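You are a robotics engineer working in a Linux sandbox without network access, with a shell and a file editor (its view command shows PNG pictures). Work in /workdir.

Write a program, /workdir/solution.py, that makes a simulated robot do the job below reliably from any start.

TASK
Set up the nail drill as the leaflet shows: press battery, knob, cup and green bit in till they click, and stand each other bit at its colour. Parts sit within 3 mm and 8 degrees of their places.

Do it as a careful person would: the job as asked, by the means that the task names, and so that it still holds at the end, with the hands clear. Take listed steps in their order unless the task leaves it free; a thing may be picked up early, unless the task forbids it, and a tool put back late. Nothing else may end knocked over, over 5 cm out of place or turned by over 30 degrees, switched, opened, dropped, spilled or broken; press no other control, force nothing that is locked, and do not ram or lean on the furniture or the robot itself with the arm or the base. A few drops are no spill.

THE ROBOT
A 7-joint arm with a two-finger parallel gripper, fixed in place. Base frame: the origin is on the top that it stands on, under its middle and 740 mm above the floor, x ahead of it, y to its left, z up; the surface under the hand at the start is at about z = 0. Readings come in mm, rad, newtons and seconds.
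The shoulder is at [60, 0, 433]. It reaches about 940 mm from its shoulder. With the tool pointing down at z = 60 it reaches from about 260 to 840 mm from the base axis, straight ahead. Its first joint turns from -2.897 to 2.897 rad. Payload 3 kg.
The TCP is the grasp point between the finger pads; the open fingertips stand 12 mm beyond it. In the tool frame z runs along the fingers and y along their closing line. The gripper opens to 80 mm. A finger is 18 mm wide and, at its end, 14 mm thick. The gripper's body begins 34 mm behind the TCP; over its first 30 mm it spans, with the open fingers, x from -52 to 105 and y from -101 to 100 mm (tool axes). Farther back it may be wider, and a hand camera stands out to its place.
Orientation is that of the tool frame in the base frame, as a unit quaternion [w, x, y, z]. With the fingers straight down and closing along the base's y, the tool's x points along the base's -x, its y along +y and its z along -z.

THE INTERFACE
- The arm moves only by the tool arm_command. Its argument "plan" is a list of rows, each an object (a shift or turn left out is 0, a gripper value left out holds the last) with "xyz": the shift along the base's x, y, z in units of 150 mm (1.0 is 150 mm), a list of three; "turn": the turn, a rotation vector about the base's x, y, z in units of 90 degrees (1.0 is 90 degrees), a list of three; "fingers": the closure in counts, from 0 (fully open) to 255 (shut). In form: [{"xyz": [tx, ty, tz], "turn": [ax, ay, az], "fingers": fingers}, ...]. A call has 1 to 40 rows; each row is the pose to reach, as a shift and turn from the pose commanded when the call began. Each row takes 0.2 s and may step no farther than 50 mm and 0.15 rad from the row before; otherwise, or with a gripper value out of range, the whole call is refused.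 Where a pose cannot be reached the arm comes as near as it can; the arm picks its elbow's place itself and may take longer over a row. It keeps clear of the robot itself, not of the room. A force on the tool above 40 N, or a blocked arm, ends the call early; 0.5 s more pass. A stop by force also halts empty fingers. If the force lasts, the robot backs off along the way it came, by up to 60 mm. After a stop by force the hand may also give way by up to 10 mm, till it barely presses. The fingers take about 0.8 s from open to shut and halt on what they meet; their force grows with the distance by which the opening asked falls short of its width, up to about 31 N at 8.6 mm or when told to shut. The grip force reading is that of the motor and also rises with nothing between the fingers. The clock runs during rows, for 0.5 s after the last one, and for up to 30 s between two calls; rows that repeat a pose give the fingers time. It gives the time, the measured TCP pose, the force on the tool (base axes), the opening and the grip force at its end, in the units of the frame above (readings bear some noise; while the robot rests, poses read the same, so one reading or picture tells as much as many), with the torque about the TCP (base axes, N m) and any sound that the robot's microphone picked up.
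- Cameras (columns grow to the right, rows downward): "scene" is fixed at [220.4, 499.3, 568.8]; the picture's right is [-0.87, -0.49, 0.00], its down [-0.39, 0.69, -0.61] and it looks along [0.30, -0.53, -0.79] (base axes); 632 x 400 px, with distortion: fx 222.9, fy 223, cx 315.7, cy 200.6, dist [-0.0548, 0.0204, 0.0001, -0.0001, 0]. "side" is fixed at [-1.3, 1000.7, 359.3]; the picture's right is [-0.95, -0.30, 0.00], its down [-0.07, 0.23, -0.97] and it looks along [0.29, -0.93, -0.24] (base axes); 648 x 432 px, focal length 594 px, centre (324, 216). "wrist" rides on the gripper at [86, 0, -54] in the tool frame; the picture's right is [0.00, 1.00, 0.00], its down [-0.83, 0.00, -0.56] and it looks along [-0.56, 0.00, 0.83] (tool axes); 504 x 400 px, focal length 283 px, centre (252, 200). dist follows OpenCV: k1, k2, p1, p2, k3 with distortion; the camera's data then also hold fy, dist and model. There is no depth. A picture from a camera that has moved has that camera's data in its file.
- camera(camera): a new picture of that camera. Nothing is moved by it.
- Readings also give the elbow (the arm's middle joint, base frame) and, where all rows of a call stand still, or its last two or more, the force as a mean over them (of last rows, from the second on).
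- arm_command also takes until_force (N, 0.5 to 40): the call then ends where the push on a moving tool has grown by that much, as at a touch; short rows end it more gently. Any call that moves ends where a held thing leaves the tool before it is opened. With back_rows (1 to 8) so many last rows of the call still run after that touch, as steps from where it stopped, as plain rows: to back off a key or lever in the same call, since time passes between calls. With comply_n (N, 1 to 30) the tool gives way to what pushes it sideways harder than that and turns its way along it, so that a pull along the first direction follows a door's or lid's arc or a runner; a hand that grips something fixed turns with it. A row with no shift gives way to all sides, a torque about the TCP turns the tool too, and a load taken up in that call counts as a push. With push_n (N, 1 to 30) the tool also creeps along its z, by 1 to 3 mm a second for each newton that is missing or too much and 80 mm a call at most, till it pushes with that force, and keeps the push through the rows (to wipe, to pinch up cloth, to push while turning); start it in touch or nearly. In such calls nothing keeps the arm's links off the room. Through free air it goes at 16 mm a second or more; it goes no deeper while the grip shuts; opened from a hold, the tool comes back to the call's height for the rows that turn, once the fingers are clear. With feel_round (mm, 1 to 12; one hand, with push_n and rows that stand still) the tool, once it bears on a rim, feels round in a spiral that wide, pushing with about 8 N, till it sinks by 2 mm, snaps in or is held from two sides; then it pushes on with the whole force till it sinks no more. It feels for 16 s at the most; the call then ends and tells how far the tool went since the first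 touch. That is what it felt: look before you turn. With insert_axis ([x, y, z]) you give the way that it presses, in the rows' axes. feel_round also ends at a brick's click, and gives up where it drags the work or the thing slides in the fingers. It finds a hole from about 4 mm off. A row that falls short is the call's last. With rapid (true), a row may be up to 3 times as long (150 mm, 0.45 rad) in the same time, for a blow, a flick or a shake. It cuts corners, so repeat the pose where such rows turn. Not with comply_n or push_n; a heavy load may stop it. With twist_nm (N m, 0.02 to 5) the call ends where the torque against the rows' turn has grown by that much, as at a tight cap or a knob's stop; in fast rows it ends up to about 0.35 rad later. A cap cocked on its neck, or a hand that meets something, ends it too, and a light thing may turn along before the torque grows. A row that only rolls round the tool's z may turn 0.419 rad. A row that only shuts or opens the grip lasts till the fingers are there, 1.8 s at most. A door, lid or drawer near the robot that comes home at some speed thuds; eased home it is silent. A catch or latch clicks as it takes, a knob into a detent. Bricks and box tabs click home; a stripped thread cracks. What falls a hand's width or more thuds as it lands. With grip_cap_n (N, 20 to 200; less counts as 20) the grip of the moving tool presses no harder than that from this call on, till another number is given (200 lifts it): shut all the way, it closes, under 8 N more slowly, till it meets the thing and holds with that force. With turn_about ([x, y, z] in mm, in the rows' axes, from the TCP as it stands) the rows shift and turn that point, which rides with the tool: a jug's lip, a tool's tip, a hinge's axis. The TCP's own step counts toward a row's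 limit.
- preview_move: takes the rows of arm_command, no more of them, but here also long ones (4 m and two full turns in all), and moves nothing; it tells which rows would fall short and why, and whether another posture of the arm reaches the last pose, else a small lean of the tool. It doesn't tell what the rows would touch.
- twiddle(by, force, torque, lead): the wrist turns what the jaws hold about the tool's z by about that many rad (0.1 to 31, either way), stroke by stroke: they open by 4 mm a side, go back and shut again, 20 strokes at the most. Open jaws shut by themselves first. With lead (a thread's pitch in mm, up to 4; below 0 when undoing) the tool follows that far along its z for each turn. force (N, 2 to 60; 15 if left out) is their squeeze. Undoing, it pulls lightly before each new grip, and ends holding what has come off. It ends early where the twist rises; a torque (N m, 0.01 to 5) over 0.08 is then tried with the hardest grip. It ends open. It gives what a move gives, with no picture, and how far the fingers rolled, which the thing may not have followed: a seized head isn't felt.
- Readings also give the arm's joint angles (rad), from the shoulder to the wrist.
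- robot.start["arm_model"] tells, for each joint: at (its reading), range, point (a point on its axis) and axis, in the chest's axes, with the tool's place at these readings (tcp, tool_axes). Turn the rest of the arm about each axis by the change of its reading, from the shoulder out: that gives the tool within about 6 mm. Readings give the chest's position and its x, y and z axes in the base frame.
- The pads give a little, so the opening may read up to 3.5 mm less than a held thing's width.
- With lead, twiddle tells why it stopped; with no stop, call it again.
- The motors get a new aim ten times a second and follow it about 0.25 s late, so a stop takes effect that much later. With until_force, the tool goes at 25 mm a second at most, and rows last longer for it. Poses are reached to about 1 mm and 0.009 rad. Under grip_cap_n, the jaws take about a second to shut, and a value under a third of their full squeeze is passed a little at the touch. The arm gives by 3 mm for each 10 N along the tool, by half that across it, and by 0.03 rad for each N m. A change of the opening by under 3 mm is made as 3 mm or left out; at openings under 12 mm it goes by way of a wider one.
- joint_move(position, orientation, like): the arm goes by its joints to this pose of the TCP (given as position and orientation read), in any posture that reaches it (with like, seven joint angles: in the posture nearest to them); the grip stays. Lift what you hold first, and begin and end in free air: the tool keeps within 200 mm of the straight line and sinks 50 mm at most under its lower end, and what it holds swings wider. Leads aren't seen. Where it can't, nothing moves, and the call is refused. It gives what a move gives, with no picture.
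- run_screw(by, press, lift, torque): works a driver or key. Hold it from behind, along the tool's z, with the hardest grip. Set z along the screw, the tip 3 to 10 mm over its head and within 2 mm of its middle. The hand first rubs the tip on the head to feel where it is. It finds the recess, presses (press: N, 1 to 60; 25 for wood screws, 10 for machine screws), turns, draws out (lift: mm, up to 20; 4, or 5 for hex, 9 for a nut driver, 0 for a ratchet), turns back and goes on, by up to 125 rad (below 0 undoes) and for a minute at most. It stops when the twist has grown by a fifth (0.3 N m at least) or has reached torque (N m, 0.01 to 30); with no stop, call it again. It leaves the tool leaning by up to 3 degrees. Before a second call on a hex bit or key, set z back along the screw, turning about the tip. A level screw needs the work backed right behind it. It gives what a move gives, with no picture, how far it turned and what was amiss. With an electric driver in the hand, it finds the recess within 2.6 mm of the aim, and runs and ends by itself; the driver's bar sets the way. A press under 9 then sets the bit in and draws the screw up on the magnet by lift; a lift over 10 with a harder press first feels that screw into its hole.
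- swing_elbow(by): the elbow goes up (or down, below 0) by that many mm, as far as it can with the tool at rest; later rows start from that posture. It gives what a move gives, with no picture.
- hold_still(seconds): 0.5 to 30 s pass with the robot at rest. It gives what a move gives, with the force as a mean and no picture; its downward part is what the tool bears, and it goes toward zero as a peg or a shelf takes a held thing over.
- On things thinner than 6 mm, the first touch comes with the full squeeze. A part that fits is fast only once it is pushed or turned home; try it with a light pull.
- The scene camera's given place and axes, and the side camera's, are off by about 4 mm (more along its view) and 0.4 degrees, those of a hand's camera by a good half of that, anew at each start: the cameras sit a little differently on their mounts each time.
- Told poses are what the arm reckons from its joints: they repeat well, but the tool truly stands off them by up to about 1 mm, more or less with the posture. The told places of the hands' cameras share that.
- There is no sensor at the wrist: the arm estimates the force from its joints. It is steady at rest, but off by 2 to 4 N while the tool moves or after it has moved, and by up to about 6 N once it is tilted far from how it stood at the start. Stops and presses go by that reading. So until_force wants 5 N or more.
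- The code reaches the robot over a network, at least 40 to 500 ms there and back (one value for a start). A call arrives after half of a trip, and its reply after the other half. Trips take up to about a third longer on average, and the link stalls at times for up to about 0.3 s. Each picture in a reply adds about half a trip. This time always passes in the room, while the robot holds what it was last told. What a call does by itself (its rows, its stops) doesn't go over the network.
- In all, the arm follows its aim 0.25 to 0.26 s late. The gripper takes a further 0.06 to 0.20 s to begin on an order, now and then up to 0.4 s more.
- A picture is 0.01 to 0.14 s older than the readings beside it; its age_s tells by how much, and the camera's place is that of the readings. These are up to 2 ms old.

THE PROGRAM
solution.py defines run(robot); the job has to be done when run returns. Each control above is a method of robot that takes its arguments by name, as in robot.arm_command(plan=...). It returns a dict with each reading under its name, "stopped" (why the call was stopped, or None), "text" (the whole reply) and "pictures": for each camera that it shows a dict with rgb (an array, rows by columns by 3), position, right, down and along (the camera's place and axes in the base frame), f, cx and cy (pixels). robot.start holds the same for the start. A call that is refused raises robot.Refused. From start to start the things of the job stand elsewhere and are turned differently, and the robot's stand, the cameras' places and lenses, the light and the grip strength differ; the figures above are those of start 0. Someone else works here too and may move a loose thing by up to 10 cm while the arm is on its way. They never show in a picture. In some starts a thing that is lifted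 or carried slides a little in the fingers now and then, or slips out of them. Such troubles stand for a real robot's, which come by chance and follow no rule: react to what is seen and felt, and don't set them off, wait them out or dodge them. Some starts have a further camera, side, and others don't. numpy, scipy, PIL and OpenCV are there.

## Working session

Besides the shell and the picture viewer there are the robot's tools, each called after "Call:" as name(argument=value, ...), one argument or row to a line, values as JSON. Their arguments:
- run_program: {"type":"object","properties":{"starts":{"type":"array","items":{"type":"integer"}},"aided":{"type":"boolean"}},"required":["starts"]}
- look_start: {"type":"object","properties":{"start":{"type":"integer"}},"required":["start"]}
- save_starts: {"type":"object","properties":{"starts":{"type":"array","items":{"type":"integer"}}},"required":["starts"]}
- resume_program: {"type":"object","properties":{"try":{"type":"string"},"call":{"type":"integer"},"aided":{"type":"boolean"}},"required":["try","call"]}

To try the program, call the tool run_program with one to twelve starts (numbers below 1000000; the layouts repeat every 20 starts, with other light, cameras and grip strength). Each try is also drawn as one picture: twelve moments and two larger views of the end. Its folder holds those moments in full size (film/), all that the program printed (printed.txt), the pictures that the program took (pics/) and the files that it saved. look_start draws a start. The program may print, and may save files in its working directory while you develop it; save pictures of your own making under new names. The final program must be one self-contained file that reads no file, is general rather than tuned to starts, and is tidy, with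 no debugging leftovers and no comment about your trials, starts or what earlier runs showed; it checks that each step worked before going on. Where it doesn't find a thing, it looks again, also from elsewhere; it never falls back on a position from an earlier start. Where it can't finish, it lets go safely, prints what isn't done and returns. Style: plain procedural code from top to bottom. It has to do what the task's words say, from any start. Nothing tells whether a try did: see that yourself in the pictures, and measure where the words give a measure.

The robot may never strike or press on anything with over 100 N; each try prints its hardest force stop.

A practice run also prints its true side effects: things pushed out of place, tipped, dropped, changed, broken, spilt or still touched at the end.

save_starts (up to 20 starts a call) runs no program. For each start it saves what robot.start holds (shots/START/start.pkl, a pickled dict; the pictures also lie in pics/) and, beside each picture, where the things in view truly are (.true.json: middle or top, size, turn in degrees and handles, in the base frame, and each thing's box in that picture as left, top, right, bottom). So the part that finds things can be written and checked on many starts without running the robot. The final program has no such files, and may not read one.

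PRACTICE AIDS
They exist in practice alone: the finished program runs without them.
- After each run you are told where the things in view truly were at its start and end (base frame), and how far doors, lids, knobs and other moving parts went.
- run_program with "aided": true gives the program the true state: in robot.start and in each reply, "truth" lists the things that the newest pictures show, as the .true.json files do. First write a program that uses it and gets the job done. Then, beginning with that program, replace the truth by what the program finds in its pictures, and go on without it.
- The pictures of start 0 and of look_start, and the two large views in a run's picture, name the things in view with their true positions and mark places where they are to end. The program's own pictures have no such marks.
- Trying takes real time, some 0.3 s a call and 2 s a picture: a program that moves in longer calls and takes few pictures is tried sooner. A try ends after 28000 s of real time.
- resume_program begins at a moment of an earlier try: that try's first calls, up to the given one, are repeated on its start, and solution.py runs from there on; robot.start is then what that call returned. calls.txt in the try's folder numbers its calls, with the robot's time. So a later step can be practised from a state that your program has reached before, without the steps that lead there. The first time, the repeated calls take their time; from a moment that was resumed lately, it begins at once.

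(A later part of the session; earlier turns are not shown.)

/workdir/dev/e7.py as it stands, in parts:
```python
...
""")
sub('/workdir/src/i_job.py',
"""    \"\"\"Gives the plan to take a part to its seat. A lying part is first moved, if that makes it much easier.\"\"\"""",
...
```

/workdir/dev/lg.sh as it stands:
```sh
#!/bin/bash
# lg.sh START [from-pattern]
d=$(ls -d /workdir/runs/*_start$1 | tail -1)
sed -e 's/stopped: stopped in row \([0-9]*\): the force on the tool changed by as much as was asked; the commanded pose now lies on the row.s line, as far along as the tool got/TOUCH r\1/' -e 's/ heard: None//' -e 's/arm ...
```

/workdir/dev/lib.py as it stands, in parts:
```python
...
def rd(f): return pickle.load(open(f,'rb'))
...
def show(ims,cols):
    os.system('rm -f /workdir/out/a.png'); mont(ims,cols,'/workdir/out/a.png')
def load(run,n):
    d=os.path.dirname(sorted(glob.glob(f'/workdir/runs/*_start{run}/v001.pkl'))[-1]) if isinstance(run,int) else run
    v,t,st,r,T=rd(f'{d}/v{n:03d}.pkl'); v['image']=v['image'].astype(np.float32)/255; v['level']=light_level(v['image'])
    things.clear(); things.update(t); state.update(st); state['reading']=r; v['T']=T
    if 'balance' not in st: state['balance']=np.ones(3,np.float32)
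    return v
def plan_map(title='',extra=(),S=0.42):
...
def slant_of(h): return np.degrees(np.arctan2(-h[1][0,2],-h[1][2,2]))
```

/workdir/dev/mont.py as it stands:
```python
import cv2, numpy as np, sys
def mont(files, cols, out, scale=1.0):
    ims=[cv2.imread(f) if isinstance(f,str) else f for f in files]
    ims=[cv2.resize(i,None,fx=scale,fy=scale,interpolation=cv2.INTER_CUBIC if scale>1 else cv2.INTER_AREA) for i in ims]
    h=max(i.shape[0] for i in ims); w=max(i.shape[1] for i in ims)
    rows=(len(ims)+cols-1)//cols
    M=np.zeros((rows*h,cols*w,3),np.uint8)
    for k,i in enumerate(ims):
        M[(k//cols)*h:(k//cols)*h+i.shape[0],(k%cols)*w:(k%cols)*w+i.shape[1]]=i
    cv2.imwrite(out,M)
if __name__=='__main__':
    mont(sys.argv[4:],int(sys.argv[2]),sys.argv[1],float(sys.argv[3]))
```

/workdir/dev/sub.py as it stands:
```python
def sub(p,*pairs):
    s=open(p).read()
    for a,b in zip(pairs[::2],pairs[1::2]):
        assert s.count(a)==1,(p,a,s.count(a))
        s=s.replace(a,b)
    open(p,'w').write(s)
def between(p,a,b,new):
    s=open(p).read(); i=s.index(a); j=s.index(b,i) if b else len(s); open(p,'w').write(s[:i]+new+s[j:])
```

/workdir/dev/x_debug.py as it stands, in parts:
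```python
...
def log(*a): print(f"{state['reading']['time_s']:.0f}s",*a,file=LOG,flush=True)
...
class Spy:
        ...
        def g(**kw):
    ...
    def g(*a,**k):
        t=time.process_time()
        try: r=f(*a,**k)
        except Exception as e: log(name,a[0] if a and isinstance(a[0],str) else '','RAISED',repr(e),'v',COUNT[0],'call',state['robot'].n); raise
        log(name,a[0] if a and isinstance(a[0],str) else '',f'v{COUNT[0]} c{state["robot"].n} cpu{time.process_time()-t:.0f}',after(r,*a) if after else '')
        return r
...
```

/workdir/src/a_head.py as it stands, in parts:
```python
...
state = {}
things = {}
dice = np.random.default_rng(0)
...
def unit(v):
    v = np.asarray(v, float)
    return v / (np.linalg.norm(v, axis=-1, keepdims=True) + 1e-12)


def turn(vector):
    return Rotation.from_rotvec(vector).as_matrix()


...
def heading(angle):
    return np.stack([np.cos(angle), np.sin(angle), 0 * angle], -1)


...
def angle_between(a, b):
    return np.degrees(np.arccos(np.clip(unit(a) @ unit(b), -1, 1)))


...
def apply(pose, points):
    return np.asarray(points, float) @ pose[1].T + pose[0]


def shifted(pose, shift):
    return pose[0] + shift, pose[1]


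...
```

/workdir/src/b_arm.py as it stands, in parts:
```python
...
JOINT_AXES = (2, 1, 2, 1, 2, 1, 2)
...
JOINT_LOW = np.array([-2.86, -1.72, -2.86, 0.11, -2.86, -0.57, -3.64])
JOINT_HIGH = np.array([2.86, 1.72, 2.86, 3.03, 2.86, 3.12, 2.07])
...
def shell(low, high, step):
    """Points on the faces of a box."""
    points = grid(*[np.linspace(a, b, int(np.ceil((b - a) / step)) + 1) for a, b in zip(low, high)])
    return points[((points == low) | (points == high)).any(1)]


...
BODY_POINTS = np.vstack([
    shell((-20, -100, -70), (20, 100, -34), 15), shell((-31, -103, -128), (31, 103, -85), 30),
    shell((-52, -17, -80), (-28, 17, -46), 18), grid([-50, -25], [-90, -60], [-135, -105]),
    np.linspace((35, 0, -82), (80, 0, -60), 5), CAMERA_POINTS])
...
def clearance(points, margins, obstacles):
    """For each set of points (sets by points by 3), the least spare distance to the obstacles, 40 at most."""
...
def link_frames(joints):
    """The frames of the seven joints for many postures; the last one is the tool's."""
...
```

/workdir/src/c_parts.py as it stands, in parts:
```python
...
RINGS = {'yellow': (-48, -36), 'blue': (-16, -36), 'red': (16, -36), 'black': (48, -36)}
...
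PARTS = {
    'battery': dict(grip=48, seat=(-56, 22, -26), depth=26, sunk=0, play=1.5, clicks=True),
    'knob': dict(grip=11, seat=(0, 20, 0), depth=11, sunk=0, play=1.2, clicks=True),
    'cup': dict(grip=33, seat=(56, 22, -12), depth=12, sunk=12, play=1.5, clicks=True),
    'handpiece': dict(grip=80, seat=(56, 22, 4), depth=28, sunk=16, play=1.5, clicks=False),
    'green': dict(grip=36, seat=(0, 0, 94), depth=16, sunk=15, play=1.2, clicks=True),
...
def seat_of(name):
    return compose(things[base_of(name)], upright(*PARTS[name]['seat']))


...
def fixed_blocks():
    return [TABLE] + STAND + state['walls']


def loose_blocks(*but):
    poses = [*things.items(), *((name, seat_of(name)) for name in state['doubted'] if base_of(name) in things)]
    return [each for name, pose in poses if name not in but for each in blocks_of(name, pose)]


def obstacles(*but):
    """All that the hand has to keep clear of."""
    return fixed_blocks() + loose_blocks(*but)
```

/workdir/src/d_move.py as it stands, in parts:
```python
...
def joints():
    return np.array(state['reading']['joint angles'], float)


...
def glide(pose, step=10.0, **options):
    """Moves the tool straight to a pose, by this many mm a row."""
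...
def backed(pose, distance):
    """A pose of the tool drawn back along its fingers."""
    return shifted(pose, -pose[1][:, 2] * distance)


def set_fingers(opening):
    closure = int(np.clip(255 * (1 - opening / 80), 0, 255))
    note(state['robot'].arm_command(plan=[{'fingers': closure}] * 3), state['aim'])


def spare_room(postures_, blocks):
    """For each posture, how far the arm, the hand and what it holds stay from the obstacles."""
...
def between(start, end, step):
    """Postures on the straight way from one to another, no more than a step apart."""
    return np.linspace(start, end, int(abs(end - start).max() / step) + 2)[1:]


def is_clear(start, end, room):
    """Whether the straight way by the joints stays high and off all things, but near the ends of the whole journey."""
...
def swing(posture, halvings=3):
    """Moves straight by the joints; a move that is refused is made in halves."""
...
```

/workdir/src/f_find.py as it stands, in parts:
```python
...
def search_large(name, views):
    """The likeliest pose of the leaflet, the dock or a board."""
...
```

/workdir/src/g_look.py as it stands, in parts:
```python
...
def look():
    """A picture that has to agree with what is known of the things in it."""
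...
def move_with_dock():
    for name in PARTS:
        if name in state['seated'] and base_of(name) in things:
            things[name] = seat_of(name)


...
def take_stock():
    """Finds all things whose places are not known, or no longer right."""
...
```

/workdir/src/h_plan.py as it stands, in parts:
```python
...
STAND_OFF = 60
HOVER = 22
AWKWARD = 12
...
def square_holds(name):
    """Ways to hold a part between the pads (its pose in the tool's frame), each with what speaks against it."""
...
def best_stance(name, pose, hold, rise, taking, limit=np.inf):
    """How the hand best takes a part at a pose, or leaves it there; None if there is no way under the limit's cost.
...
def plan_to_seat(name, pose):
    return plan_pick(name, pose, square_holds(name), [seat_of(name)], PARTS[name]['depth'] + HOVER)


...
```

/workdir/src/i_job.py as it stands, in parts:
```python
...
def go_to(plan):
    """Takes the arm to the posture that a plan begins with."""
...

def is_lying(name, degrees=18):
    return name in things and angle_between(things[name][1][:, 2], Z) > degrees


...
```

```bash
cd /workdir; cat > dev/t69.py <<'EOF'
exec(open('/workdir/dev/lib.py').read())
C=rd('/workdir/out/carries.pkl')
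W=float(sys.argv[1])
def low_way(start, goal, height, bulge, rnd):
    shares = np.linspace(0, 1, 12)[:, None]
    path = start + shares * (goal - start) + np.sin(np.pi * shares) * rnd
    ends, rotations = link_frames(path[[0, -1]])[6]
    wanted = ends[0] + shares * (ends[1] - ends[0])
    wanted += bulge * np.sin(np.pi * shares) * unit(wanted * (1, 1, 0))
    wanted[:, 2] = np.maximum(wanted[:, 2], height)
    pointing = unit(rotations[0, :, 2] + shares * (rotations[1, :, 2] - rotations[0, :, 2]) - 0.5*np.sin(np.pi * shares) * Z)
    for _ in range(15):
        frames = link_frames(path)
        axes = np.stack([rotation[:, :, k] for (_, rotation), k in zip(frames, JOINT_AXES)], 1)
        arms = np.stack([frames[6][0] - position for position, _ in frames], 1)
        along = frames[6][1][:, :, 2]
        slopes = np.concatenate([np.cross(axes, arms) / 300, W * np.cross(axes, along[:, None])], 2)
        error = np.hstack([(wanted - frames[6][0]) / 300, W * (pointing - along)])
        step = (slopes @ np.linalg.solve(slopes.transpose(0, 2, 1) @ slopes + 0.01 * np.eye(6), error[..., None]))[..., 0]
        path = np.clip(path + np.clip(step, -0.2, 0.2), JOINT_LOW + 0.06, JOINT_HIGH - 0.06)
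    return [start, *path, goal]
S=[];H=[]
for run,name,t,st,r,goal in C:
    things.clear(); things.update(t); state.update(st); state['reading']=r
    t0=time.time(); start=joints(); margin=39
    ends = np.array([start, goal])
    groups = (loose_blocks(), margin), (fixed_blocks(), margin / 2)
    room = link_frames(ends)[6][0], [(blocks, width, spare_room(ends, blocks)) for blocks, width in groups]
    for k,h in enumerate(np.linspace(115,300,40)):
        way=low_way(start,goal,h,dice.uniform(-60,120)*(k>0),dice.normal(0,.3,7)*(k>0))
        if all(is_clear(a,b,room) for a,b in zip(way,way[1:])): break
    else:
        print('none',run,name,start,goal); H.append(999); continue
    P=link_frames(np.vstack([between(a,b,.05) for a,b in zip(way,way[1:])]))[6][0]
    H.append(h)
    S.append((P[:,2].max(),P[:,2].mean(),np.linalg.norm(np.diff(P,axis=0),axis=1).sum(),abs(np.diff(way,axis=0)).max(),time.time()-t0,abs(goal-joints()).max()))
S=np.array(S); print(len(S),len(C)); print(np.percentile(S,[10,50,75,90,100],axis=0)); print(np.percentile(H,[10,25,50,75,90]))
EOF
python dev/t69.py 0.3 > /tmp/a.txt & python dev/t69.py 0.05 > /tmp/b.txt; wait; cat /tmp/a.txt; tail -8 /tmp/b.txt
```

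```text
none 035_start361 red [-1.26  0.34  0.33  2.78 -0.74  0.19 -2.59] [-0.54  0.36  0.33  2.78 -0.81  0.21 -2.24]
none 035_start363 black [ 0.22  0.43  0.37  2.74  2.28 -0.17  1.02] [ 0.53  0.45 -0.18  2.72 -0.73 -0.16  0.26]
none 035_start363 red [-0.09  0.35  0.04  2.76 -1.89  0.01 -0.25] [ 0.29  0.38  0.07  2.74 -0.88  0.04 -2.42]
none 035_start363 blue [0.36 0.49 0.04 2.73 0.12 0.83 0.01] [-0.85  0.81  0.8   2.76  2.45  0.58 -0.73]
none 035_start369 black [-0.75  0.74 -0.06  2.14 -0.09  1.18 -0.08] [-0.61  0.41  0.16  2.58  0.61  0.57 -2.87]
none 035_start369 red [-0.44  0.36 -0.02  2.75  1.71  0.   -0.78] [-0.14  0.4  -0.34  2.72 -1.49 -0.07 -1.18]
none 035_start369 blue [-1.14  0.5   0.53  2.81 -0.89  0.88 -2.79] [-0.6   0.39  0.1   2.88  2.34  0.87 -3.37]
none 035_start369 yellow [-1.51  0.47  0.66  2.73  1.74 -0.25 -0.5 ] [-0.19  0.44 -0.23  2.67 -2.04 -0.16 -3.3 ]
none 035_start370 black [-1.39  0.48  0.56  2.76  1.88 -0.3  -2.22] [-0.49  0.36  0.07  2.75 -2.09  0.12 -0.36]
none 035_start377 black [-0.19  0.73 -0.21  2.23 -1.24  0.69 -0.32] [ 0.85  0.35 -0.17  2.77 -1.89  0.56 -3.19]
none 035_start377 red [-0.07  0.36  0.21  2.76  1.55 -0.07 -0.45] [ 0.06  0.39  0.23  2.72 -1.56  0.1  -0.23]
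none 035_start378 black [ 1.07  0.95  0.58  2.08 -1.82  1.45 -0.32] [ 0.99  0.32 -0.15  2.78 -1.72  0.3  -3.2 ]
none 035_start379 red [-1.2   0.36  0.02  2.75  0.82  0.01  0.98] [-0.05  0.42 -0.51  2.76  1.49  0.22  1.36]
none 035_start379 blue [-1.39  0.42 -0.2   2.79  0.57  0.49 -0.2 ] [-0.72  0.47 -0.47  2.72 -1.73 -0.22 -1.83]
none 036_start363 cup [ 0.97  1.14 -0.82  2.41  0.04  0.1  -1.23] [ 0.71  0.68  0.02  2.06 -0.24  1.18 -3.27]
none 036_start363 black [ 0.19  0.46  0.51  2.8   1.93 -0.26 -2.15] [0.08 0.43 0.37 2.71 0.13 0.05 1.18]
none 036_start363 blue [ 0.41  0.69 -0.25  2.57 -2.58 -0.48 -0.4 ] [ 0.59  0.36  0.07  2.71 -1.78  0.52 -3.32]
none 036_start365 cup [ 1.84  0.89  0.02  1.82 -1.    0.97 -0.51] [ 0.11  0.48  0.16  2.53  1.15  0.74 -2.92]
none 036_start365 black [-0.24  0.46  0.33  2.67  2.34 -0.23  0.61] [ 0.78  0.39 -0.06  2.69  1.86  0.1  -2.55]
none 036_start365 red [-0.52  0.31  0.21  2.81 -1.37  0.18 -3.09] [ 0.9   0.45  0.07  2.65  1.96 -0.16 -0.38]
none 036_start365 blue [-0.32  0.5   0.36  2.78  2.31 -0.24  0.85] [ 0.41  0.35  0.2   2.77 -1.27  0.34 -3.12]
none 036_start365 yellow [-0.14  0.33 -0.01  2.82  1.35  0.04  0.53] [ 0.87  0.43 -0.3   2.67 -1.91 -0.12  0.05]
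none 036_start366 cup [0.77 1.11 0.05 1.26 0.1  1.45 0.6 ] [ 0.01  0.44  0.06  2.79  1.23  0.86 -3.28]
none 036_start367 battery [-0.7   0.49 -0.01  2.5   0.03  0.15 -0.35] [ 0.99  0.39  0.27  2.7   2.21 -0.13 -1.32]
none 036_start368 blue [-0.24  0.61  0.21  2.65  2.52 -0.36  0.43] [ 0.18  0.38  0.23  2.69  0.96  0.36 -2.87]
none 036_start370 blue [-0.89  0.66 -0.1   2.27 -0.31  1.01 -0.17] [ 1.7   1.23 -0.71  2.75  0.89  0.13  1.5 ]
none 036_start370 black [-1.38  0.49  0.54  2.73  1.96 -0.3  -2.31] [-0.42  0.36  0.02  2.75 -2.11  0.13 -0.35]
none 036_start371 yellow [-1.29  0.41  0.5   2.77  1.75 -0.15 -0.36] [ 0.18  0.4  -0.07  2.73 -0.05  0.01 -0.62]
none 036_start371 red [-1.46  0.35  0.48  2.8  -0.75  0.26 -3.13] [-0.76  0.42  0.53  2.72 -1.29  0.33 -3.11]
none 036_start373 red [-0.96  0.35  0.4   2.79 -0.95  0.21 -2.55] [ 0.73  0.45  0.17  2.68  2.22 -0.2   0.62]
none 036_start373 blue [-0.57  0.52  0.39  2.77  2.16 -0.29  0.78] [-0.23  0.42  0.6   2.81 -0.96  0.42 -2.62]
none 036_start374 red [-1.28  0.35  0.19  2.77 -1.87  0.06  1.41] [ 0.37  0.37 -0.05  2.76  0.89  0.04 -0.48]
none 036_start390 black [-1.    0.48 -0.4   2.64 -2.33 -0.26 -0.83] [ 0.65  0.47 -0.44  2.73  2.21  0.11 -0.96]
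none 036_start390 red [-0.95  0.29 -0.1   2.79  0.25  0.3  -3.24] [-0.58  0.33  0.29  2.78 -0.61  0.35 -2.72]
133 167
[[ 115.    114.46  268.64    0.17    0.34    0.8 ]
 [ 186.16  180.15  442.77    0.46    1.34    2.09]
 [ 232.64  207.33  604.36    1.42    3.33    2.94]
 [ 267.57  223.76  735.7     2.38    4.71    3.75]
 [ 362.82  291.29 1148.01    2.77    7.28    4.83]]
[119.74 138.72 190.9  245.45 999.  ]
none 036_start390 red [-0.95  0.29 -0.1   2.79  0.25  0.3  -3.24] [-0.58  0.33  0.29  2.78 -0.61  0.35 -2.72]
118 167
[[115.01 114.16 254.3    0.14   0.35   0.72]
 [176.83 171.05 383.24   0.33   1.37   1.93]
 [195.77 191.23 487.11   0.43   2.77   2.85]
 [225.11 212.18 564.68   0.52   4.3    3.71]
 [303.28 268.49 854.8    0.75   6.47   4.83]]
[119.74 143.46 195.64 999.   999.  ]
```

```bash
cd /workdir; python - <<'EOF'
s=open('/workdir/dev/t69.py').read()
i=s.index('S=[];H=[]')
s=s[:i]+'''
MARGIN=float(sys.argv[2])
def height_of(way):
    P=link_frames(np.vstack([between(a,b,.1) for a,b in zip(way,way[1:])]))[6][0]
    return P[:,2].max()+0.2*np.linalg.norm(np.diff(P,axis=0),axis=1).sum()
S=[];H=[]
for run,name,t,st,r,goal in C:
    things.clear(); things.update(t); state.update(st); state['reading']=r
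    t0=time.time(); start=joints(); margin=MARGIN
    ends = np.array([start, goal])
    groups = (loose_blocks(), margin), (fixed_blocks(), margin / 2)
    room = link_frames(ends)[6][0], [(blocks, width, spare_room(ends, blocks)) for blocks, width in groups]
    ways=[low_way(start,goal,h,dice.uniform(-40,120)*(k>0),dice.normal(0,.3,7)*(k>0)) for k,h in enumerate(np.linspace(115,320,50))]
    for way in sorted(ways,key=height_of):
        if all(is_clear(a,b,room) for a,b in zip(way,way[1:])): break
    else:
        bad=np.array([[not is_clear(a,b,room) for a,b in zip(way,way[1:])] for way in ways[::5]]).sum(0)
        print('none',run,name,bad,[g[2].round() for g in room[1]]); continue
    P=link_frames(np.vstack([between(a,b,.05) for a,b in zip(way,way[1:])]))[6][0]
    S.append((P[:,2].max(),P[:,2].mean(),np.linalg.norm(np.diff(P,axis=0),axis=1).sum(),abs(np.diff(way,axis=0)).max(),time.time()-t0,abs(goal-joints()).max()))
S=np.array(S); print(len(S),len(C)); print(np.percentile(S,[10,50,75,90,100],axis=0))
'''
open('/workdir/dev/t70.py','w').write(s)
EOF
python dev/t70.py 0.2 24 > /tmp/a.txt & python dev/t70.py 0.1 18 > /tmp/b.txt; wait; cat /tmp/a.txt; tail -6 /tmp/b.txt
```

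```text
none 035_start361 red [0 0 0 0 0 0 1 2 2 2 2 3 8] [array([40., 18.]), array([40., 40.])]
none 035_start363 black [0 0 1 2 2 2 2 2 3 3 1 1 8] [array([40., 11.]), array([40., 40.])]
none 035_start363 blue [ 3  2  2  3  2  3  3  3  3  3  6  5 10] [array([32., 18.]), array([34., 40.])]
none 035_start369 red [0 0 0 0 0 0 0 0 2 3 3 3 9] [array([40., 14.]), array([40., 40.])]
none 035_start370 black [ 0  0  0  1  3  4  4  4  4  3  5  3 10] [array([40., 18.]), array([40., 40.])]
none 035_start377 black [0 0 0 0 0 1 1 2 5 6 4 5 5] [array([25., 21.]), array([30., 40.])]
none 035_start378 black [0 0 0 0 0 0 0 0 1 1 1 1 9] [array([22., 21.]), array([35., 28.])]
none 035_start379 red [ 0  0  0  0  0  0  0  0  0  0  1  3 10] [array([40., 20.]), array([40., 40.])]
none 036_start363 cup [8 3 4 7 6 5 5 5 4 3 1 0 0] [array([20., 20.]), array([35., 40.])]
none 036_start363 black [4 3 3 4 3 2 2 4 3 3 3 3 9] [array([40., 18.]), array([20., 40.])]
none 036_start363 red [0 0 0 0 0 4 4 4 3 4 4 2 8] [array([40., 18.]), array([40., 40.])]
none 036_start363 blue [ 0  0  0  0  0  1  2  2  1  1  3  3 10] [array([40.,  7.]), array([27., 40.])]
none 036_start365 red [0 0 0 0 0 0 0 1 1 5 5 4 8] [array([40., 17.]), array([40., 40.])]
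none 036_start365 blue [ 0  1  6  8  7  5  6  6  4  4  2  3 10] [array([40., 11.]), array([27., 32.])]
none 036_start365 yellow [0 2 2 3 2 2 5 2 4 5 4 3 9] [array([40., 20.]), array([40., 40.])]
none 036_start371 yellow [0 1 1 2 5 6 6 5 3 3 3 1 8] [array([40., 21.]), array([40., 40.])]
none 036_start371 red [0 0 0 2 3 3 4 5 5 5 6 4 8] [array([40., 16.]), array([40., 40.])]
none 036_start373 blue [ 0  2  6 10 10  9  8  7  6  7  7  6  9] [array([40., 20.]), array([40., 35.])]
none 036_start390 red [0 0 0 0 2 2 2 3 4 6 6 3 9] [array([40., 17.]), array([40., 40.])]
148 167
[[ 115.    113.77  251.52    0.13    0.43    0.84]
 [ 163.15  150.86  397.54    0.4     1.36    2.23]
 [ 211.23  188.43  509.2     0.82    2.71    3.13]
 [ 239.12  219.63  669.81    1.52    4.7     3.8 ]
 [ 367.39  289.7  1162.16    2.83    9.43    4.83]]
158 167
[[ 115.    113.77  226.69    0.12    0.38    0.84]
 [ 144.29  141.47  366.22    0.33    0.79    2.23]
 [ 178.12  174.02  478.77    0.45    2.25    3.12]
 [ 229.26  207.53  560.94    0.77    5.02    3.78]
 [ 343.38  286.6  1117.09    2.04   10.61    4.83]]
```

```bash
cd /workdir; python - <<'EOF'
s=open('/workdir/dev/t70.py').read()
i=s.index('def low_way'); j=s.index('MARGIN=')
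s=s[:i]+'''
def low_way(start, goal, height, bulge, rnd):
    shares = np.linspace(0, 1, 12)[:, None]
    arch = np.sin(np.pi * shares)
    path = start + shares * (goal - start) + arch * rnd
    tips, rotations = link_frames(path)[6]
    line = tips[0] + shares * (tips[-1] - tips[0])
    line += bulge * arch * unit(line * (1, 1, 0))
    line[:, 2] = np.maximum(line[:, 2], height)
    rotations = turn(W*arch * np.cross(rotations[:, :, 2], -Z)) @ rotations
    way=[start, *map(follow, path, zip(line, rotations)), goal]
    return [w for w in way if w is not None]
'''+s[j:]
open('/workdir/dev/t71.py','w').write(s)
EOF
python dev/t71.py 0.7 20 > /tmp/a.txt & python dev/t70.py 0.1 20 > /tmp/b.txt; wait; tail -6 /tmp/a.txt; tail -6 /tmp/b.txt
```

```text
154 167
[[ 115.    113.78  236.54    0.11    0.57    0.83]
 [ 144.3   141.89  363.91    0.34    1.34    2.22]
 [ 181.32  177.57  481.63    0.46    3.25    3.1 ]
 [ 231.48  209.37  573.92    0.76    5.36    3.75]
 [ 342.3   291.2  1117.09    2.05   15.54    4.83]]Traceback (most recent call last):
  File "/workdir/dev/t71.py", line 31, in <module>
    bad=np.array([[not is_clear(a,b,room) for a,b in zip(way,way[1:])] for way in ways[::5]]).sum(0)
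        ~~~~~~~~^^^^^^^^^^^^^^^^^^^^^^^^^^^^^^^^^^^^^^^^^^^^^^^^^^^^^^^^^^^^^^^^^^^^^^^^^^^^^
ValueError: setting an array element with a sequence. The requested array has an inhomogeneous shape after 1 dimensions. The detected shape was (10,) + inhomogeneous part.
```

```bash
cd /workdir; sed -i 's/^        bad=np.array.*/        bad=0/' dev/t71.py; python dev/t71.py 0.7 20 > /tmp/a.txt & python dev/t71.py 0 20 > /tmp/b.txt; wait; tail -6 /tmp/a.txt; tail -6 /tmp/b.txt
```

```text
Still running in the background as job /tmp/bash_jobs.1000/8a09ce375319 (pid 11143).
```

```bash
cat /tmp/bash_jobs.1000/8a09ce375319/stdout
```

```text
141 167
[[ 115.04  113.54  237.23    0.13    1.16    0.79]
 [ 140.15  135.85  362.72    0.4     2.38    2.15]
 [ 180.17  177.31  478.07    0.74    3.39    2.94]
 [ 217.44  204.39  582.24    1.74    5.76    3.63]
 [ 326.96  239.59 1045.88    2.8     9.44    4.83]]
142 167
[[ 115.03  113.59  237.74    0.14    1.28    0.8 ]
 [ 142.29  139.23  363.88    0.42    2.47    2.17]
 [ 182.11  177.94  470.08    0.77    3.47    2.96]
 [ 219.66  206.27  610.99    1.65    5.15    3.62]
 [ 299.46  240.59 1036.36    4.54    8.82    4.83]]
```

```bash
cd /workdir; cat > /tmp/e4.py <<'EOF'
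exec(open('/workdir/dev/sub.py').read())
p='/workdir/src/d_move.py'
between(p,"def find_way(start, goal, margin):","    if is_clear(start, goal, room):",'''def room_for(start, goal, margin):
    """What is_clear needs to know of a journey: its ends, and the obstacles with their margins and their room there."""
    ends, groups = np.array([start, goal]), ((loose_blocks(), margin), (fixed_blocks(), margin / 2))
    return link_frames(ends)[6][0], [(blocks, width, spare_room(ends, blocks)) for blocks, width in groups]


def find_way(start, goal, room):
    """Postures between which the arm goes straight from one posture to another; None if it finds no way."""
''')
between(p,"def travel(goal):","def swing(",'''def level_way(start, goal, height):
    """Postures that take the tool across at a height, in a bow that is left to chance."""
    shares = np.linspace(0, 1, 12)[:, None]
    arch = np.sin(np.pi * shares)
    ends, rotations = link_frames(np.array([start, goal]))[6]
    line = ends[0] + shares * (ends[1] - ends[0])
    line += dice.uniform(-40, 120) * arch * unit(line * (1, 1, 0))
    line[:, 2] = np.maximum(line[:, 2], height)
    pointing = unit((1 - shares) * rotations[0, :, 2] + shares * rotations[1, :, 2] - 0.5 * arch * Z)
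    path = start + shares * (goal - start) + arch * dice.normal(0, 0.3, 7)
    for _ in range(15):
        frames = link_frames(path)
        tips, along = frames[6][0], frames[6][1][:, :, 2]
        axes = np.stack([rotation[:, :, k] for (_, rotation), k in zip(frames, JOINT_AXES)], 1)
        arms = np.stack([tips - position for position, _ in frames], 1)
        slopes = np.concatenate([np.cross(axes, arms) / 300, np.cross(axes, along[:, None]) / 10], 2)
        error = np.hstack([(line - tips) / 300, (pointing - along) / 10])[..., None]
        step = slopes @ np.linalg.solve(slopes.transpose(0, 2, 1) @ slopes + 0.01 * np.eye(6), error)
        path = np.clip(path + np.clip(step[..., 0], -0.2, 0.2), JOINT_LOW + 0.06, JOINT_HIGH - 0.06)
    return [start, *path, goal]


def track(way):
    """How long the tool's track along some postures is, and how high it leads."""
    tips = link_frames(np.vstack([way[0], *(between(a, b, 0.1) for a, b in zip(way, way[1:]))]))[6][0]
    return np.array([np.linalg.norm(np.diff(tips, axis=0), axis=1).sum(), tips[:, 2].max()])


def find_low_way(start, goal, room):
    """The lowest and shortest of many level ways that is clear; None if none is."""
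    ways = sorted((level_way(start, goal, height) for height in np.linspace(115, 320, 60)),
                  key=lambda way: track(way) @ (0.2, 1))
    return next((way for way in ways if all(is_clear(a, b, room) for a, b in zip(way, way[1:]))), None)


def strides(start, end):
    """Postures to halt at on a straight way; with a part in the hand they lie close together."""
    if not state['held']:
        return between(start, end, 1.0)
    count = int(max(track([start, end])[0] / 35, abs(end - start).max() / 0.4)) + 1
    return np.linspace(start, end, count + 1)[1:]


def travel(goal):
    """Takes the arm to a posture by a clear way; false if it finds none.

    A part is carried low and slowly, so that it does not get far if it should fall.
    """
    low = [(find_low_way, 20), (find_low_way, 15)] if state['held'] else []
    for find, margin in low + [(find_way, margin) for margin in (39, 39, 28, 18)]:
        way = find(joints(), goal, room_for(joints(), goal, margin))
        if way and all(swing(posture) for a, b in zip(way, way[1:]) for posture in strides(a, b)):
            return True
    return False


''')
EOF
python /tmp/e4.py; awk 'length>120' src/*.py; dev/lg.sh 367 | grep -v "plan_pick.*False\|REFUSED\|grasped grip\|refine\|measure_hold" | sed -n 12,50p
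cat > dev/t72.py <<'EOF'
exec(open('/workdir/dev/lib.py').read())
v=load(367,98); state['shyness']=0
base=dict(things); print(things['dock'][0],state['seated'])
for d in (15,25,35,45):
  for ang in (-30,0,30):
    things.update(base); things['dock']=shifted(base['dock'],d*heading(np.radians(ang+30))); move_with_dock()
    out=[]
    for name in RINGS:
        t=time.time()
        c=[(p['cost']+cost,slant_of(h)) for cost,h in square_holds(name) if abs(slant_of(h))<60 for p in [best_stance(name,seat_of(name),h,40,False)] if p]
        out.append(len(c) and np.round(min(c),1).tolist()+[len(c)])
    print(d,ang+30,out,flush=True)
EOF
timeout 500 python dev/t72.py
```

```text
212s take_stock v29 c104 cpu75 
212s plan_pick black v29 c104 cpu7 cost 11.8 slant 91 skew -29 at [213. 24.4 14.5] open 29 q [-0.1 0.5 -0.1 2.8 -2.4 0. -1. ] goal [567. -236.3 2. ]
257s call 116 TOUCH r6 F [-0.2, 0.4, 2.1] at [211.6, 24.4, 13.8] gap 28.8
265s pick black v33 c121 
288s call 136 TOUCH r10 F [1.6, -1.3, 1.9] at [538.9, -247.4, 15.1] gap 11.0
312s inspect black v35 c147 cpu6 (True, 'err [-0.2 -0.5 -0.3] tilt 83:82')
312s put_down v35 c147 cpu9 
312s plan_pick black v35 c147 cost 8.7 slant 37 skew 0 at [533. -251.3 16. ] open 27 q [-0.8 0.7 0.1 2.2 1.7 0.7 0.3] goal [274.2 109.1 21.5]
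312s prepare black v35 c147 cpu56 
312s plan_pick battery v35 c147 cost 0.5 slant -0 skew 0 at [185.1 435.1 71.4] open 35 q [1.3 0.4 -0. 2.5 0. 0.2 -0.8] goal [290.1 227.1 13.5]
312s prepare battery v35 c147 
335s pick battery v39 c162 
347s place battery RAISED Failed('the dock is not where it was') v 40 call 167
358s survey v45 c178 [50, 15, -20, -55, 85]
368s measure_dock v47 c183 [1.7 1.6 0.1] err [-0.4 -0.8 -0.4] tilt 0:0
368s take_stock v47 c183 cpu5 
368s place battery RAISED Failed('the hand has no room') v 48 call 184
384s call 192 TOUCH r9 F [1.0, 0.0, -1.0] at [404.6, -294.1, 51.6] gap 20.7
405s inspect battery v50 c203 cpu6 (True, 'err [-0.5 -0.3 -0.7] tilt 0:0')
405s put_down v50 c203 cpu10 
405s plan_pick battery v50 c203 cost 4.4 slant -0 skew -0 at [403.4 -295.2 51.5] open 49 q [-0.7 0.5 0. 2.5 -0. 0.2 -0.3] goal [197.3 214.4 13.6]
405s prepare battery v50 c203 
426s pick battery v54 c217 
442s call 229 TOUCH r5 F [0.8, 0.3, -0.7] at [195.7, 213.9, 89.3] gap 34.7
463s call 255 stopped: None heard: snap F [0.7, 0.0, 7.5] at [195.8, 214.0, 66.4] gap 34.7
464s push_in battery v57 c255 True left [-0.4 -0.2 0.8] F [0.7, 0.0, 7.5] snap
469s offset_from_seat battery v58 c259 -0.5406259126474211 err [-1.5 -0.6 -1.5] tilt 0:1
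469s place battery v58 c259 cpu5 
469s plan_pick knob v58 c259 cpu5 cost 7.5 slant -0 skew 0 at [223.4 366.2 34. ] open 44 q [1.2 0.5 -0. 2.6 0. 0. 0.4] goal [214.9 161.5 39.6]
469s prepare knob v58 c259 cpu5 
494s pick knob v62 c274 
517s call 288 TOUCH r6 F [-0.9, -0.2, 1.0] at [215.8, 161.6, 63.3] gap 29.0
530s call 300 stopped: None heard: snap F [1.6, -2.1, 13.6] at [216.6, 161.0, 54.0] gap 29.0
531s push_in knob v65 c300 True left [0.7 -0.4 0.5] F [1.6, -2.1, 13.6] snap
536s offset_from_seat knob v66 c304 0.20855267583710457 err [-0.5 -0.8 -0.1] tilt 0:0
536s place knob v66 c304 cpu6 
536s plan_pick cup v66 c304 cost 7.7 slant 53 skew -0 at [427.9 458.1 25. ] open 44 q [0.7 1.2 0.1 1. 0.2 1.6 0.7] goal [237.4 109.6 27.8]
536s prepare cup v66 c304 
559s pick cup v70 c320 
[196.44 154.07  39.43] ['battery', 'knob', 'cup', 'handpiece', 'green']
15 0 [0, [3.7, -7.5, 5], [5.1, -0.0, 2], [7.6, -0.0, 1]]
15 30 [0, [4.3, 7.5, 4], [5.0, -0.0, 2], [7.4, -0.0, 1]]
15 60 [0, [6.1, 15.0, 2], [4.9, -0.0, 2], [7.5, -0.0, 1]]
25 0 [[3.1, 15.0, 4], [3.5, 7.5, 5], [4.9, -0.0, 2], [6.1, -0.0, 1]]
25 30 [[4.1, 15.0, 4], [3.4, 7.5, 5], [4.6, -0.0, 2], [6.2, -0.0, 1]]
25 60 [0, [4.4, 7.5, 4], [4.6, -0.0, 2], [7.0, -0.0, 1]]
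35 0 [[1.7, 7.5, 8], [3.3, 7.5, 5], [2.9, -0.0, 3], [3.6, -0.0, 1]]
35 30 [[1.8, 7.5, 10], [3.2, 7.5, 5], [2.4, -0.0, 3], [4.4, -0.0, 1]]
35 60 [[5.4, 30.0, 7], [3.4, 7.5, 5], [4.3, -0.0, 3], [6.7, -0.0, 1]]
45 0 [[1.7, 7.5, 10], [3.3, 7.5, 5], [1.4, -0.0, 3], [3.3, -0.0, 2]]
45 30 [[1.9, -7.5, 11], [3.3, 7.5, 5], [1.4, -0.0, 3], [3.1, -0.0, 2]]
45 60 [[3.0, 30.0, 11], [3.3, 7.5, 5], [3.2, -0.0, 3], [5.5, -0.0, 1]]
```

```bash
cd /workdir; grep -H "is not where it was" runs/0[1-3]*/printed.txt | sed 's/printed.txt:Trouble: the//' | uniq -c | head -40; python - <<'EOF'
import glob,pickle,numpy as np,os
np.set_printoptions(suppress=True,precision=0)
for f in sorted(glob.glob('/workdir/runs/0[12-9]*/log.txt')):
    d=os.path.dirname(f); V=sorted(glob.glob(d+'/v*.pkl'))
    if len(V)<40: continue
    try:
        a=pickle.load(open(V[31],'rb'))[1]; b=pickle.load(open(V[-1],'rb'))[1]
    except Exception as e: continue
    for k in ('dock','first board','second board','leaflet'):
        if k in a and k in b and np.linalg.norm(a[k][0]-b[k][0])>12: print(os.path.basename(d),d[-12:-9],k,a[k][0],b[k][0])
EOF
```

```text
      1 runs/011_start202/printed.txt:knob: the second board is not where it was
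      1 runs/011_start202/printed.txt:knob: the battery is not where it was
      1 runs/011_start202/printed.txt:knob: the black is not where it was
      1 runs/017_start221/ dock is not where it was.
      1 runs/017_start234/ knob is not where it was.
      1 runs/018_start230/ knob is not where it was.
      1 runs/019_start217/ dock is not where it was.
      1 runs/021_start250/ red is not where it was.
      2 runs/022_start260/ second board is not where it was.
      1 runs/022_start263/ knob is not where it was.
      1 runs/022_start264/ dock is not where it was.
      1 runs/022_start264/ knob is not where it was.
      2 runs/022_start272/ handpiece is not where it was.
      1 runs/022_start275/ dock is not where it was.
      1 runs/022_start275/ red is not where it was.
      1 runs/022_start275/ yellow is not where it was.
      1 runs/022_start275/ blue is not where it was.
      1 runs/022_start275/ yellow is not where it was.
      1 runs/022_start275/ handpiece is not where it was.
      1 runs/022_start278/ dock is not where it was.
      3 runs/022_start278/ leaflet is not where it was.
      1 runs/029_start281/ green is not where it was.
      1 runs/029_start281/ black is not where it was.
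      1 runs/029_start281/ red is not where it was.
      1 runs/029_start294/ black is not where it was.
      1 runs/029_start315/ yellow is not where it was.
      1 runs/032_start306/ dock is not where it was.
      1 runs/032_start310/ blue is not where it was.
      1 runs/033_start326/ dock is not where it was.
      1 runs/033_start333/ black is not where it was.
      1 runs/034_start352/ dock is not where it was.
      1 runs/034_start352/ second board is not where it was.
      3 runs/034_start357/ black is not where it was.
      1 runs/036_start367/ dock is not where it was.
022_start275 022 first board [265. -97.  20.] [ 322. -124.   19.]
022_start278 022 dock [291. 259.  40.] [210. 270.  40.]
036_start367 036 dock [290. 167.  39.] [196. 154.  39.]
```

```bash
cd /workdir; sed -n 40,82p src/f_find.py; sed -n 88,125p src/f_find.py; cat > dev/t73.py <<'EOF'
exec(open('/workdir/dev/lib.py').read())
import re
for f in sorted(glob.glob('/workdir/runs/03[3-6]*/log.txt')):
    d=os.path.dirname(f); S=re.findall(r's survey +v(\d+) c\d+ cpu\d+ \[(.*?)\]',open(f).read())
    if len(S)<2: continue
    n,az=S[-1]; n=int(n); k=len(az.split(','))
    views=[load(d,i) for i in range(n-k+1,n+1)]
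    if 'dock' not in things or 'handpiece' not in state['seated']: continue
    true=things.pop('dock')
    for nm in state['seated']: things[nm]=shifted(things[nm],np.array([-30,25,0]))
    try:
        p=search_large('dock',views); print(os.path.basename(d),len(state['seated']),p[0]-true[0],round(angle_between(p[1][:,0],true[1][:,0]),1))
    except Failed as e: print(d,e)
EOF
timeout 550 python dev/t73.py
```

```text
    mask = np.ones(view['image'].shape[:2], np.float32)
    for pose, each, _ in solids_:
        corners = apply(pose, each['corners'])
        if (apply(inverse(eye_of(view)), corners)[:, 2] > 10).any():
            cv2.fillConvexPoly(mask, cv2.convexHull(np.clip(project(view, corners), -2e4, 2e4).astype(np.int32)), 0)
    return cv2.erode(mask, np.ones((5, 5)))


def from_above(views, colour, height):
    """A map of a level: from 1 where the views show this colour to -1 where they show another; 0 where unseen."""
    points = grid(PLAN_X, PLAN_Y, [height]).reshape(len(PLAN_X), -1, 3)
    total, count = 0, 0.01
    for view in views:
        pixels = np.clip(project(view, points), -9, 9999)
        seen = in_picture(view, pixels) * sample(uncovered(view, solids(view, *things)), pixels)
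        total, count = total + seen * (2 * sample(picture_likeness(view, colour), pixels) - 1), count + seen
    return (total / count).astype(np.float32)


def mat_edges(views):
    """The edges of as much of the mat as the views show: their outward directions and distances."""
    mat = cv2.erode((from_above(views, 'mat', 0) > 0.6).astype(np.uint8), np.ones((7, 7)))
    _, labels, stats, _ = cv2.connectedComponentsWithStats(mat)
    cells = np.argwhere((mat > 0) & (stats[labels, cv2.CC_STAT_AREA] > 300))
    if len(cells) < 3:
        raise Failed('the mat was not found')
    corners = cv2.convexHull((cells * CELL + (PLAN_X[0], PLAN_Y[0])).astype(np.float32))
    edges = ConvexHull(cv2.approxPolyDP(corners, 12, True)[:, 0]).equations
    return edges[:, :2], -edges[:, 2]


def inside_mat(points):
    """How far points lie within the mat's edges."""
    outward, distances = state['mat']
    return (distances - points[..., :2] @ outward.T).min(-1)


def walls_round_mat():
    """Walls along the mat's edges, but for those beside the robot."""
    return [block((np.r_[outward * (distance + 505), 0], frame(Z, np.r_[outward, 0])), (1000, 4000, 4000))
            for outward, distance in zip(*state['mat']) if distance - outward @ SHOULDER[:2] > 300]


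def balanced_merit(rows):
    """Like merit, but the long sides of an outline count for little more than its ends."""
    return 4 * (support(rows) - 0.22) @ rows[:, 8]


def is_there(rows):
    return len(rows) > 12 and support(rows).mean() > 0.3


def search_large(name, views):
    """The likeliest pose of the leaflet, the dock or a board."""
    height, marks = MARKS[name]
    maps = [cv2.GaussianBlur(cv2.dilate(from_above(views, colour, z), np.ones((3 if len(places) == 1 else 1,) * 2)),
                             (0, 0), 0.7) for colour, z, places, _ in marks]
    cells = grid(PLAN_X, PLAN_Y, [10])
    taken = inside_mat(cells) < 45
    for other in list(MARKS)[:list(MARKS).index(name)]:
        taken |= distance_to(blocks_of(other, things[other])[0], cells) < 45
    best = -np.inf, None
    for yaw in np.arange(0, 2 * np.pi, 0.06):
        score = -1000 * taken.reshape(maps[0].shape).astype(np.float32)
        for level, (_, _, places, weight) in zip(maps, marks):
            for shift in np.rint(np.asarray(places) @ turn(Z * yaw)[:2, :2].T / CELL).astype(int):
                score += weight * np.roll(level, -shift, (0, 1))
        if score.max() > best[0]:
            i, j = np.unravel_index(score.argmax(), score.shape)
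            best = score.max(), upright(PLAN_X[i], PLAN_Y[j], height, yaw)
    return fit(name, best[1], views, (10, 10, 0.3, 0.01, 0.01, 4), (10, 8, 6, 4, 2, 2))[0]


def spots(name, views, count):
    """Places where the views agree on a patch of the part's colour and size."""
    main = SHAPES[name][0]
    responses, points = [], []
    for view in views:
        others = solids(view, name)
        alike = [solid for solid in others if solid[1]['colour'] == main['colour'] and solid[1] is not PLATE]
        alike += [(things['leaflet'], SHAPES['leaflet'][0], 0)] * ('leaflet' in things) + others[:2 * len(FINGER)]
033_start326 8 [-0.42 -0.08  0.64] 0.1
033_start333 8 [-0.19 -0.32  0.78] 0.0
033_start337 8 [-0.35  0.44  1.31] 0.1
034_start341 4 [-0.47 -0.1   0.69] 0.0
034_start352 5 [-0.32 -0.88  0.32] 0.2
034_start357 8 [-0.01 -0.34  0.19] 0.1
034_start359 7 [-0.71 -0.18 -0.18] 0.1
035_start378 5 [-0.52 -0.32  1.05] 0.2
036_start363 4 [ 0.17 -0.52  0.64] 0.1
036_start368 5 [0.4  0.23 0.73] 0.1
036_start371 8 [-0.71 -0.11  0.74] 0.2
036_start372 6 [ 2.14  0.25 -0.3 ] 0.1
```

```bash
cd /workdir; cat > /tmp/e5.py <<'EOF'
exec(open('/workdir/dev/sub.py').read())
open('/workdir/src/h_plan.py','a').write('''

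def seat_room(name):
    """In how many of the plainer holds the hand can leave a part in its seat with some ease."""
    rise = PARTS[name]['depth'] + HOVER
    return sum(best_stance(name, seat_of(name), hold, rise, False, AWKWARD) is not None
               for cost, hold in square_holds(name) if cost < 2.7)


def plan_slide(name):
    """How the hand best draws the dock by its battery to more room round a part's seat; None if that is no help."""
    dock, others, most = things['dock'], obstacles('dock', *state['seated']), 2 * seat_room(name)
    plan, best = plan_to_seat('battery', seat_of('battery')), None
    for shift in 40 * heading(np.arange(12) * np.pi / 6) if plan else []:
        points = np.vstack([apply(dock, shell((-85, -55, -35), (85, 55, 0), 15)), apply(plan['stance'], BODY_POINTS)])
        spares = clearance(points + np.linspace(0 * Z, shift, 8)[:, None], 0, others)
        things['dock'] = shifted(dock, shift)
        move_with_dock()
        room = seat_room(name) if spares.min() > min(spares[0], 2) - 0.5 else 0
        if room > most:
            most, best = room, dict(plan, shift=shift)
    things['dock'] = dock
    move_with_dock()
    return best
''')
sub('/workdir/src/i_job.py','''def is_lying(name, degrees=18):''','''def slide_dock(plan):
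    """Draws the dock a little way over the mat, held by its battery. It has to be found anew after that."""
    set_fingers(plan['opening'])
    go_to(plan)
    look()
    state['dock slid'] = True
    if glide(plan['stance'], 5, until_force=8):
        set_fingers(0)
        glide(shifted(plan['stance'], plan['shift']), 2, until_force=15)
        set_fingers(plan['opening'])
    glide(backed(state['aim'], STAND_OFF), 6, until_force=12)
    del things['dock']
    take_stock()


def is_lying(name, degrees=18):''')
EOF
python /tmp/e5.py; cat > dev/t74.py <<'EOF'
exec(open('/workdir/dev/lib.py').read())
v=load(367,98); state['shyness']=1
for name in RINGS:
    t=time.time(); p=plan_slide(name); print(name,seat_room(name),p and (p['shift'],p['cost'],p['stance'][1][:,2]),time.time()-t)
for s in (360,361,363,365,366,368,369,370,372,373,374,377,378,379):
    d=sorted(glob.glob(f'/workdir/runs/*_start{s}'))[-1]; n=len(glob.glob(d+'/v*.pkl')); v=load(s,n); state['shyness']=0
    print(s,[seat_room(n) for n in RINGS])
EOF
timeout 550 python dev/t74.py
```

```text
yellow 0 (array([40.,  0.,  0.]), np.float64(10.99025036402076), array([-0.66, -0.25, -0.71])) 10.337074279785156
blue 0 (array([40.,  0.,  0.]), np.float64(11.177965095204708), array([-0.66, -0.25, -0.71])) 7.981260299682617
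red 1 (array([40.,  0.,  0.]), np.float64(11.282842379579717), array([-0.66, -0.25, -0.71])) 11.314217805862427
black 1 None 11.249338626861572
360 [11, 12, 12, 11]
361 [12, 12, 12, 12]
363 [11, 11, 11, 12]
365 [10, 10, 12, 12]
366 [11, 12, 12, 11]
368 [12, 10, 11, 12]
369 [12, 11, 11, 12]
370 [11, 12, 12, 12]
372 [12, 12, 12, 12]
373 [11, 11, 11, 6]
374 [11, 10, 11, 12]
377 [12, 10, 11, 12]
378 [12, 11, 12, 10]
379 [11, 11, 12, 12]
```

```bash
cd /workdir; cat > dev/t74.py <<'EOF'
exec(open('/workdir/dev/lib.py').read())
v=load(367,98); state['shyness']=0
dock=things['dock']; others=obstacles('dock',*state['seated'])
plan=plan_to_seat('battery', seat_of('battery')); print(plan)
print([ (slant_of(h), p['cost'],p['stance'][1][:,2]) for c,h in square_holds('black') for p in [best_stance('black',seat_of('black'),h,40,False)] if p])
for shift in 40 * heading(np.arange(12) * np.pi / 6):
        points = np.vstack([apply(dock, shell((-85, -55, -35), (85, 55, 0), 15)), apply(plan['stance'], BODY_POINTS)])
        spares = clearance(points + np.linspace(0 * Z, shift, 8)[:, None], 0, others)
        things['dock'] = shifted(dock, shift)
        move_with_dock()
        print(shift,spares,[seat_room(n) for n in RINGS])
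show([plan_map('',S=.7)],1)
EOF
timeout 550 python dev/t74.py
```

```text
{'cost': np.float64(10.12918707834654), 'stance': (array([199.76, 215.24,  64.25]), array([[ 0.66,  0.36, -0.66],
       [ 0.25, -0.93, -0.25],
       [-0.71,  0.  , -0.71]])), 'posture': array([ 0.73,  0.46,  0.04,  2.5 ,  0.33,  0.94, -3.04]), 'opening': np.float64(48.58288972267845), 'goal': (array([197.11, 214.23,  13.42]), array([[ 0.36,  0.93,  0.  ],
       [-0.93,  0.36,  0.  ],
       [ 0.  , -0.  ,  1.  ]]))}
[(np.float64(-0.0), np.float64(8.227241362403479), array([-0., -0., -1.]))]
[40.  0.  0.] [4.41 4.41 4.41 4.41 4.41 4.41 4.41 4.41] [10, 5, 3, 1]
[34.64 20.    0.  ] [4.41 4.41 4.41 4.41 4.41 4.41 4.41 4.41] [10, 5, 3, 1]
[20.   34.64  0.  ] [4.41 4.41 4.41 4.41 4.41 4.41 4.41 4.41] [9, 5, 3, 1]
[ 0. 40.  0.] [4.41 4.41 4.41 4.41 4.41 4.41 4.41 4.41] [5, 0, 1, 1]
[-20.    34.64   0.  ] [4.41 4.41 4.41 4.41 4.41 4.41 4.41 4.41] [0, 0, 0, 0]
[-34.64  20.     0.  ] [4.41 4.41 4.41 4.41 4.41 4.41 4.41 4.41] [0, 0, 0, 0]
[-40.   0.   0.] [4.41 4.41 4.41 4.41 4.41 4.41 4.41 4.41] [0, 0, 0, 0]
[-34.64 -20.     0.  ] [4.41 4.41 4.41 4.41 4.41 4.41 4.41 3.89] [0, 0, 0, 0]
[-20.   -34.64   0.  ] [4.41 4.41 4.41 4.41 4.41 4.41 4.41 4.41] [0, 0, 0, 0]
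[ -0. -40.   0.] [4.41 4.41 4.41 4.41 4.41 4.41 4.41 4.41] [0, 0, 1, 0]
[ 20.   -34.64   0.  ] [4.41 4.41 4.41 4.41 4.41 4.41 4.41 4.41] [2, 5, 1, 1]
[ 34.64 -20.     0.  ] [4.41 4.41 4.41 4.41 4.41 4.41 4.41 4.41] [5, 5, 3, 1]
```

```bash
cd /workdir; ls runs/022_start275 | grep -v "^v[0-9]"; cat > dev/t74.py <<'EOF'
exec(open('/workdir/dev/lib.py').read())
v=load(367,98); state['shyness']=0
dock=things['dock']
for d in (45,60,80,95):
  for a in (0,30):
        things['dock'] = shifted(dock, d*heading(np.radians(a)))
        move_with_dock()
        print(d,a,[seat_room(n) for n in RINGS],[ round(slant_of(h)) for c,h in square_holds('black') for p in [best_stance('black',seat_of('black'),h,40,False)] if p])
EOF
timeout 550 python dev/t74.py
```

```text
calls.txt
film
film.png
log.txt
pics
printed.txt
solution.py
45 0 [10, 5, 3, 2] [-7, 0]
45 30 [10, 5, 3, 2] [-7, 0]
60 0 [10, 5, 3, 2] [-7, 0]
60 30 [10, 5, 4, 3] [-15, -7, 0]
80 0 [10, 6, 5, 11] [-75, -68, -60, -53, -45, -38, -30, -22, -15, -7, 0, 7, 15, 22, 30, 38, 45]
80 30 [10, 8, 6, 7] [-75, -68, -60, -53, -30, -22, -15, -7, 0, 7, 53]
95 0 [10, 10, 10, 11] [-68, -60, -53, -45, -38, -30, -22, -15, -7, 0, 7, 15, 22, 30, 38, 45]
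95 30 [11, 10, 8, 12] [-75, -68, -60, -53, -45, -38, -30, -22, -15, -7, 0, 7, 15, 22, 30, 38, 45, 53]
```

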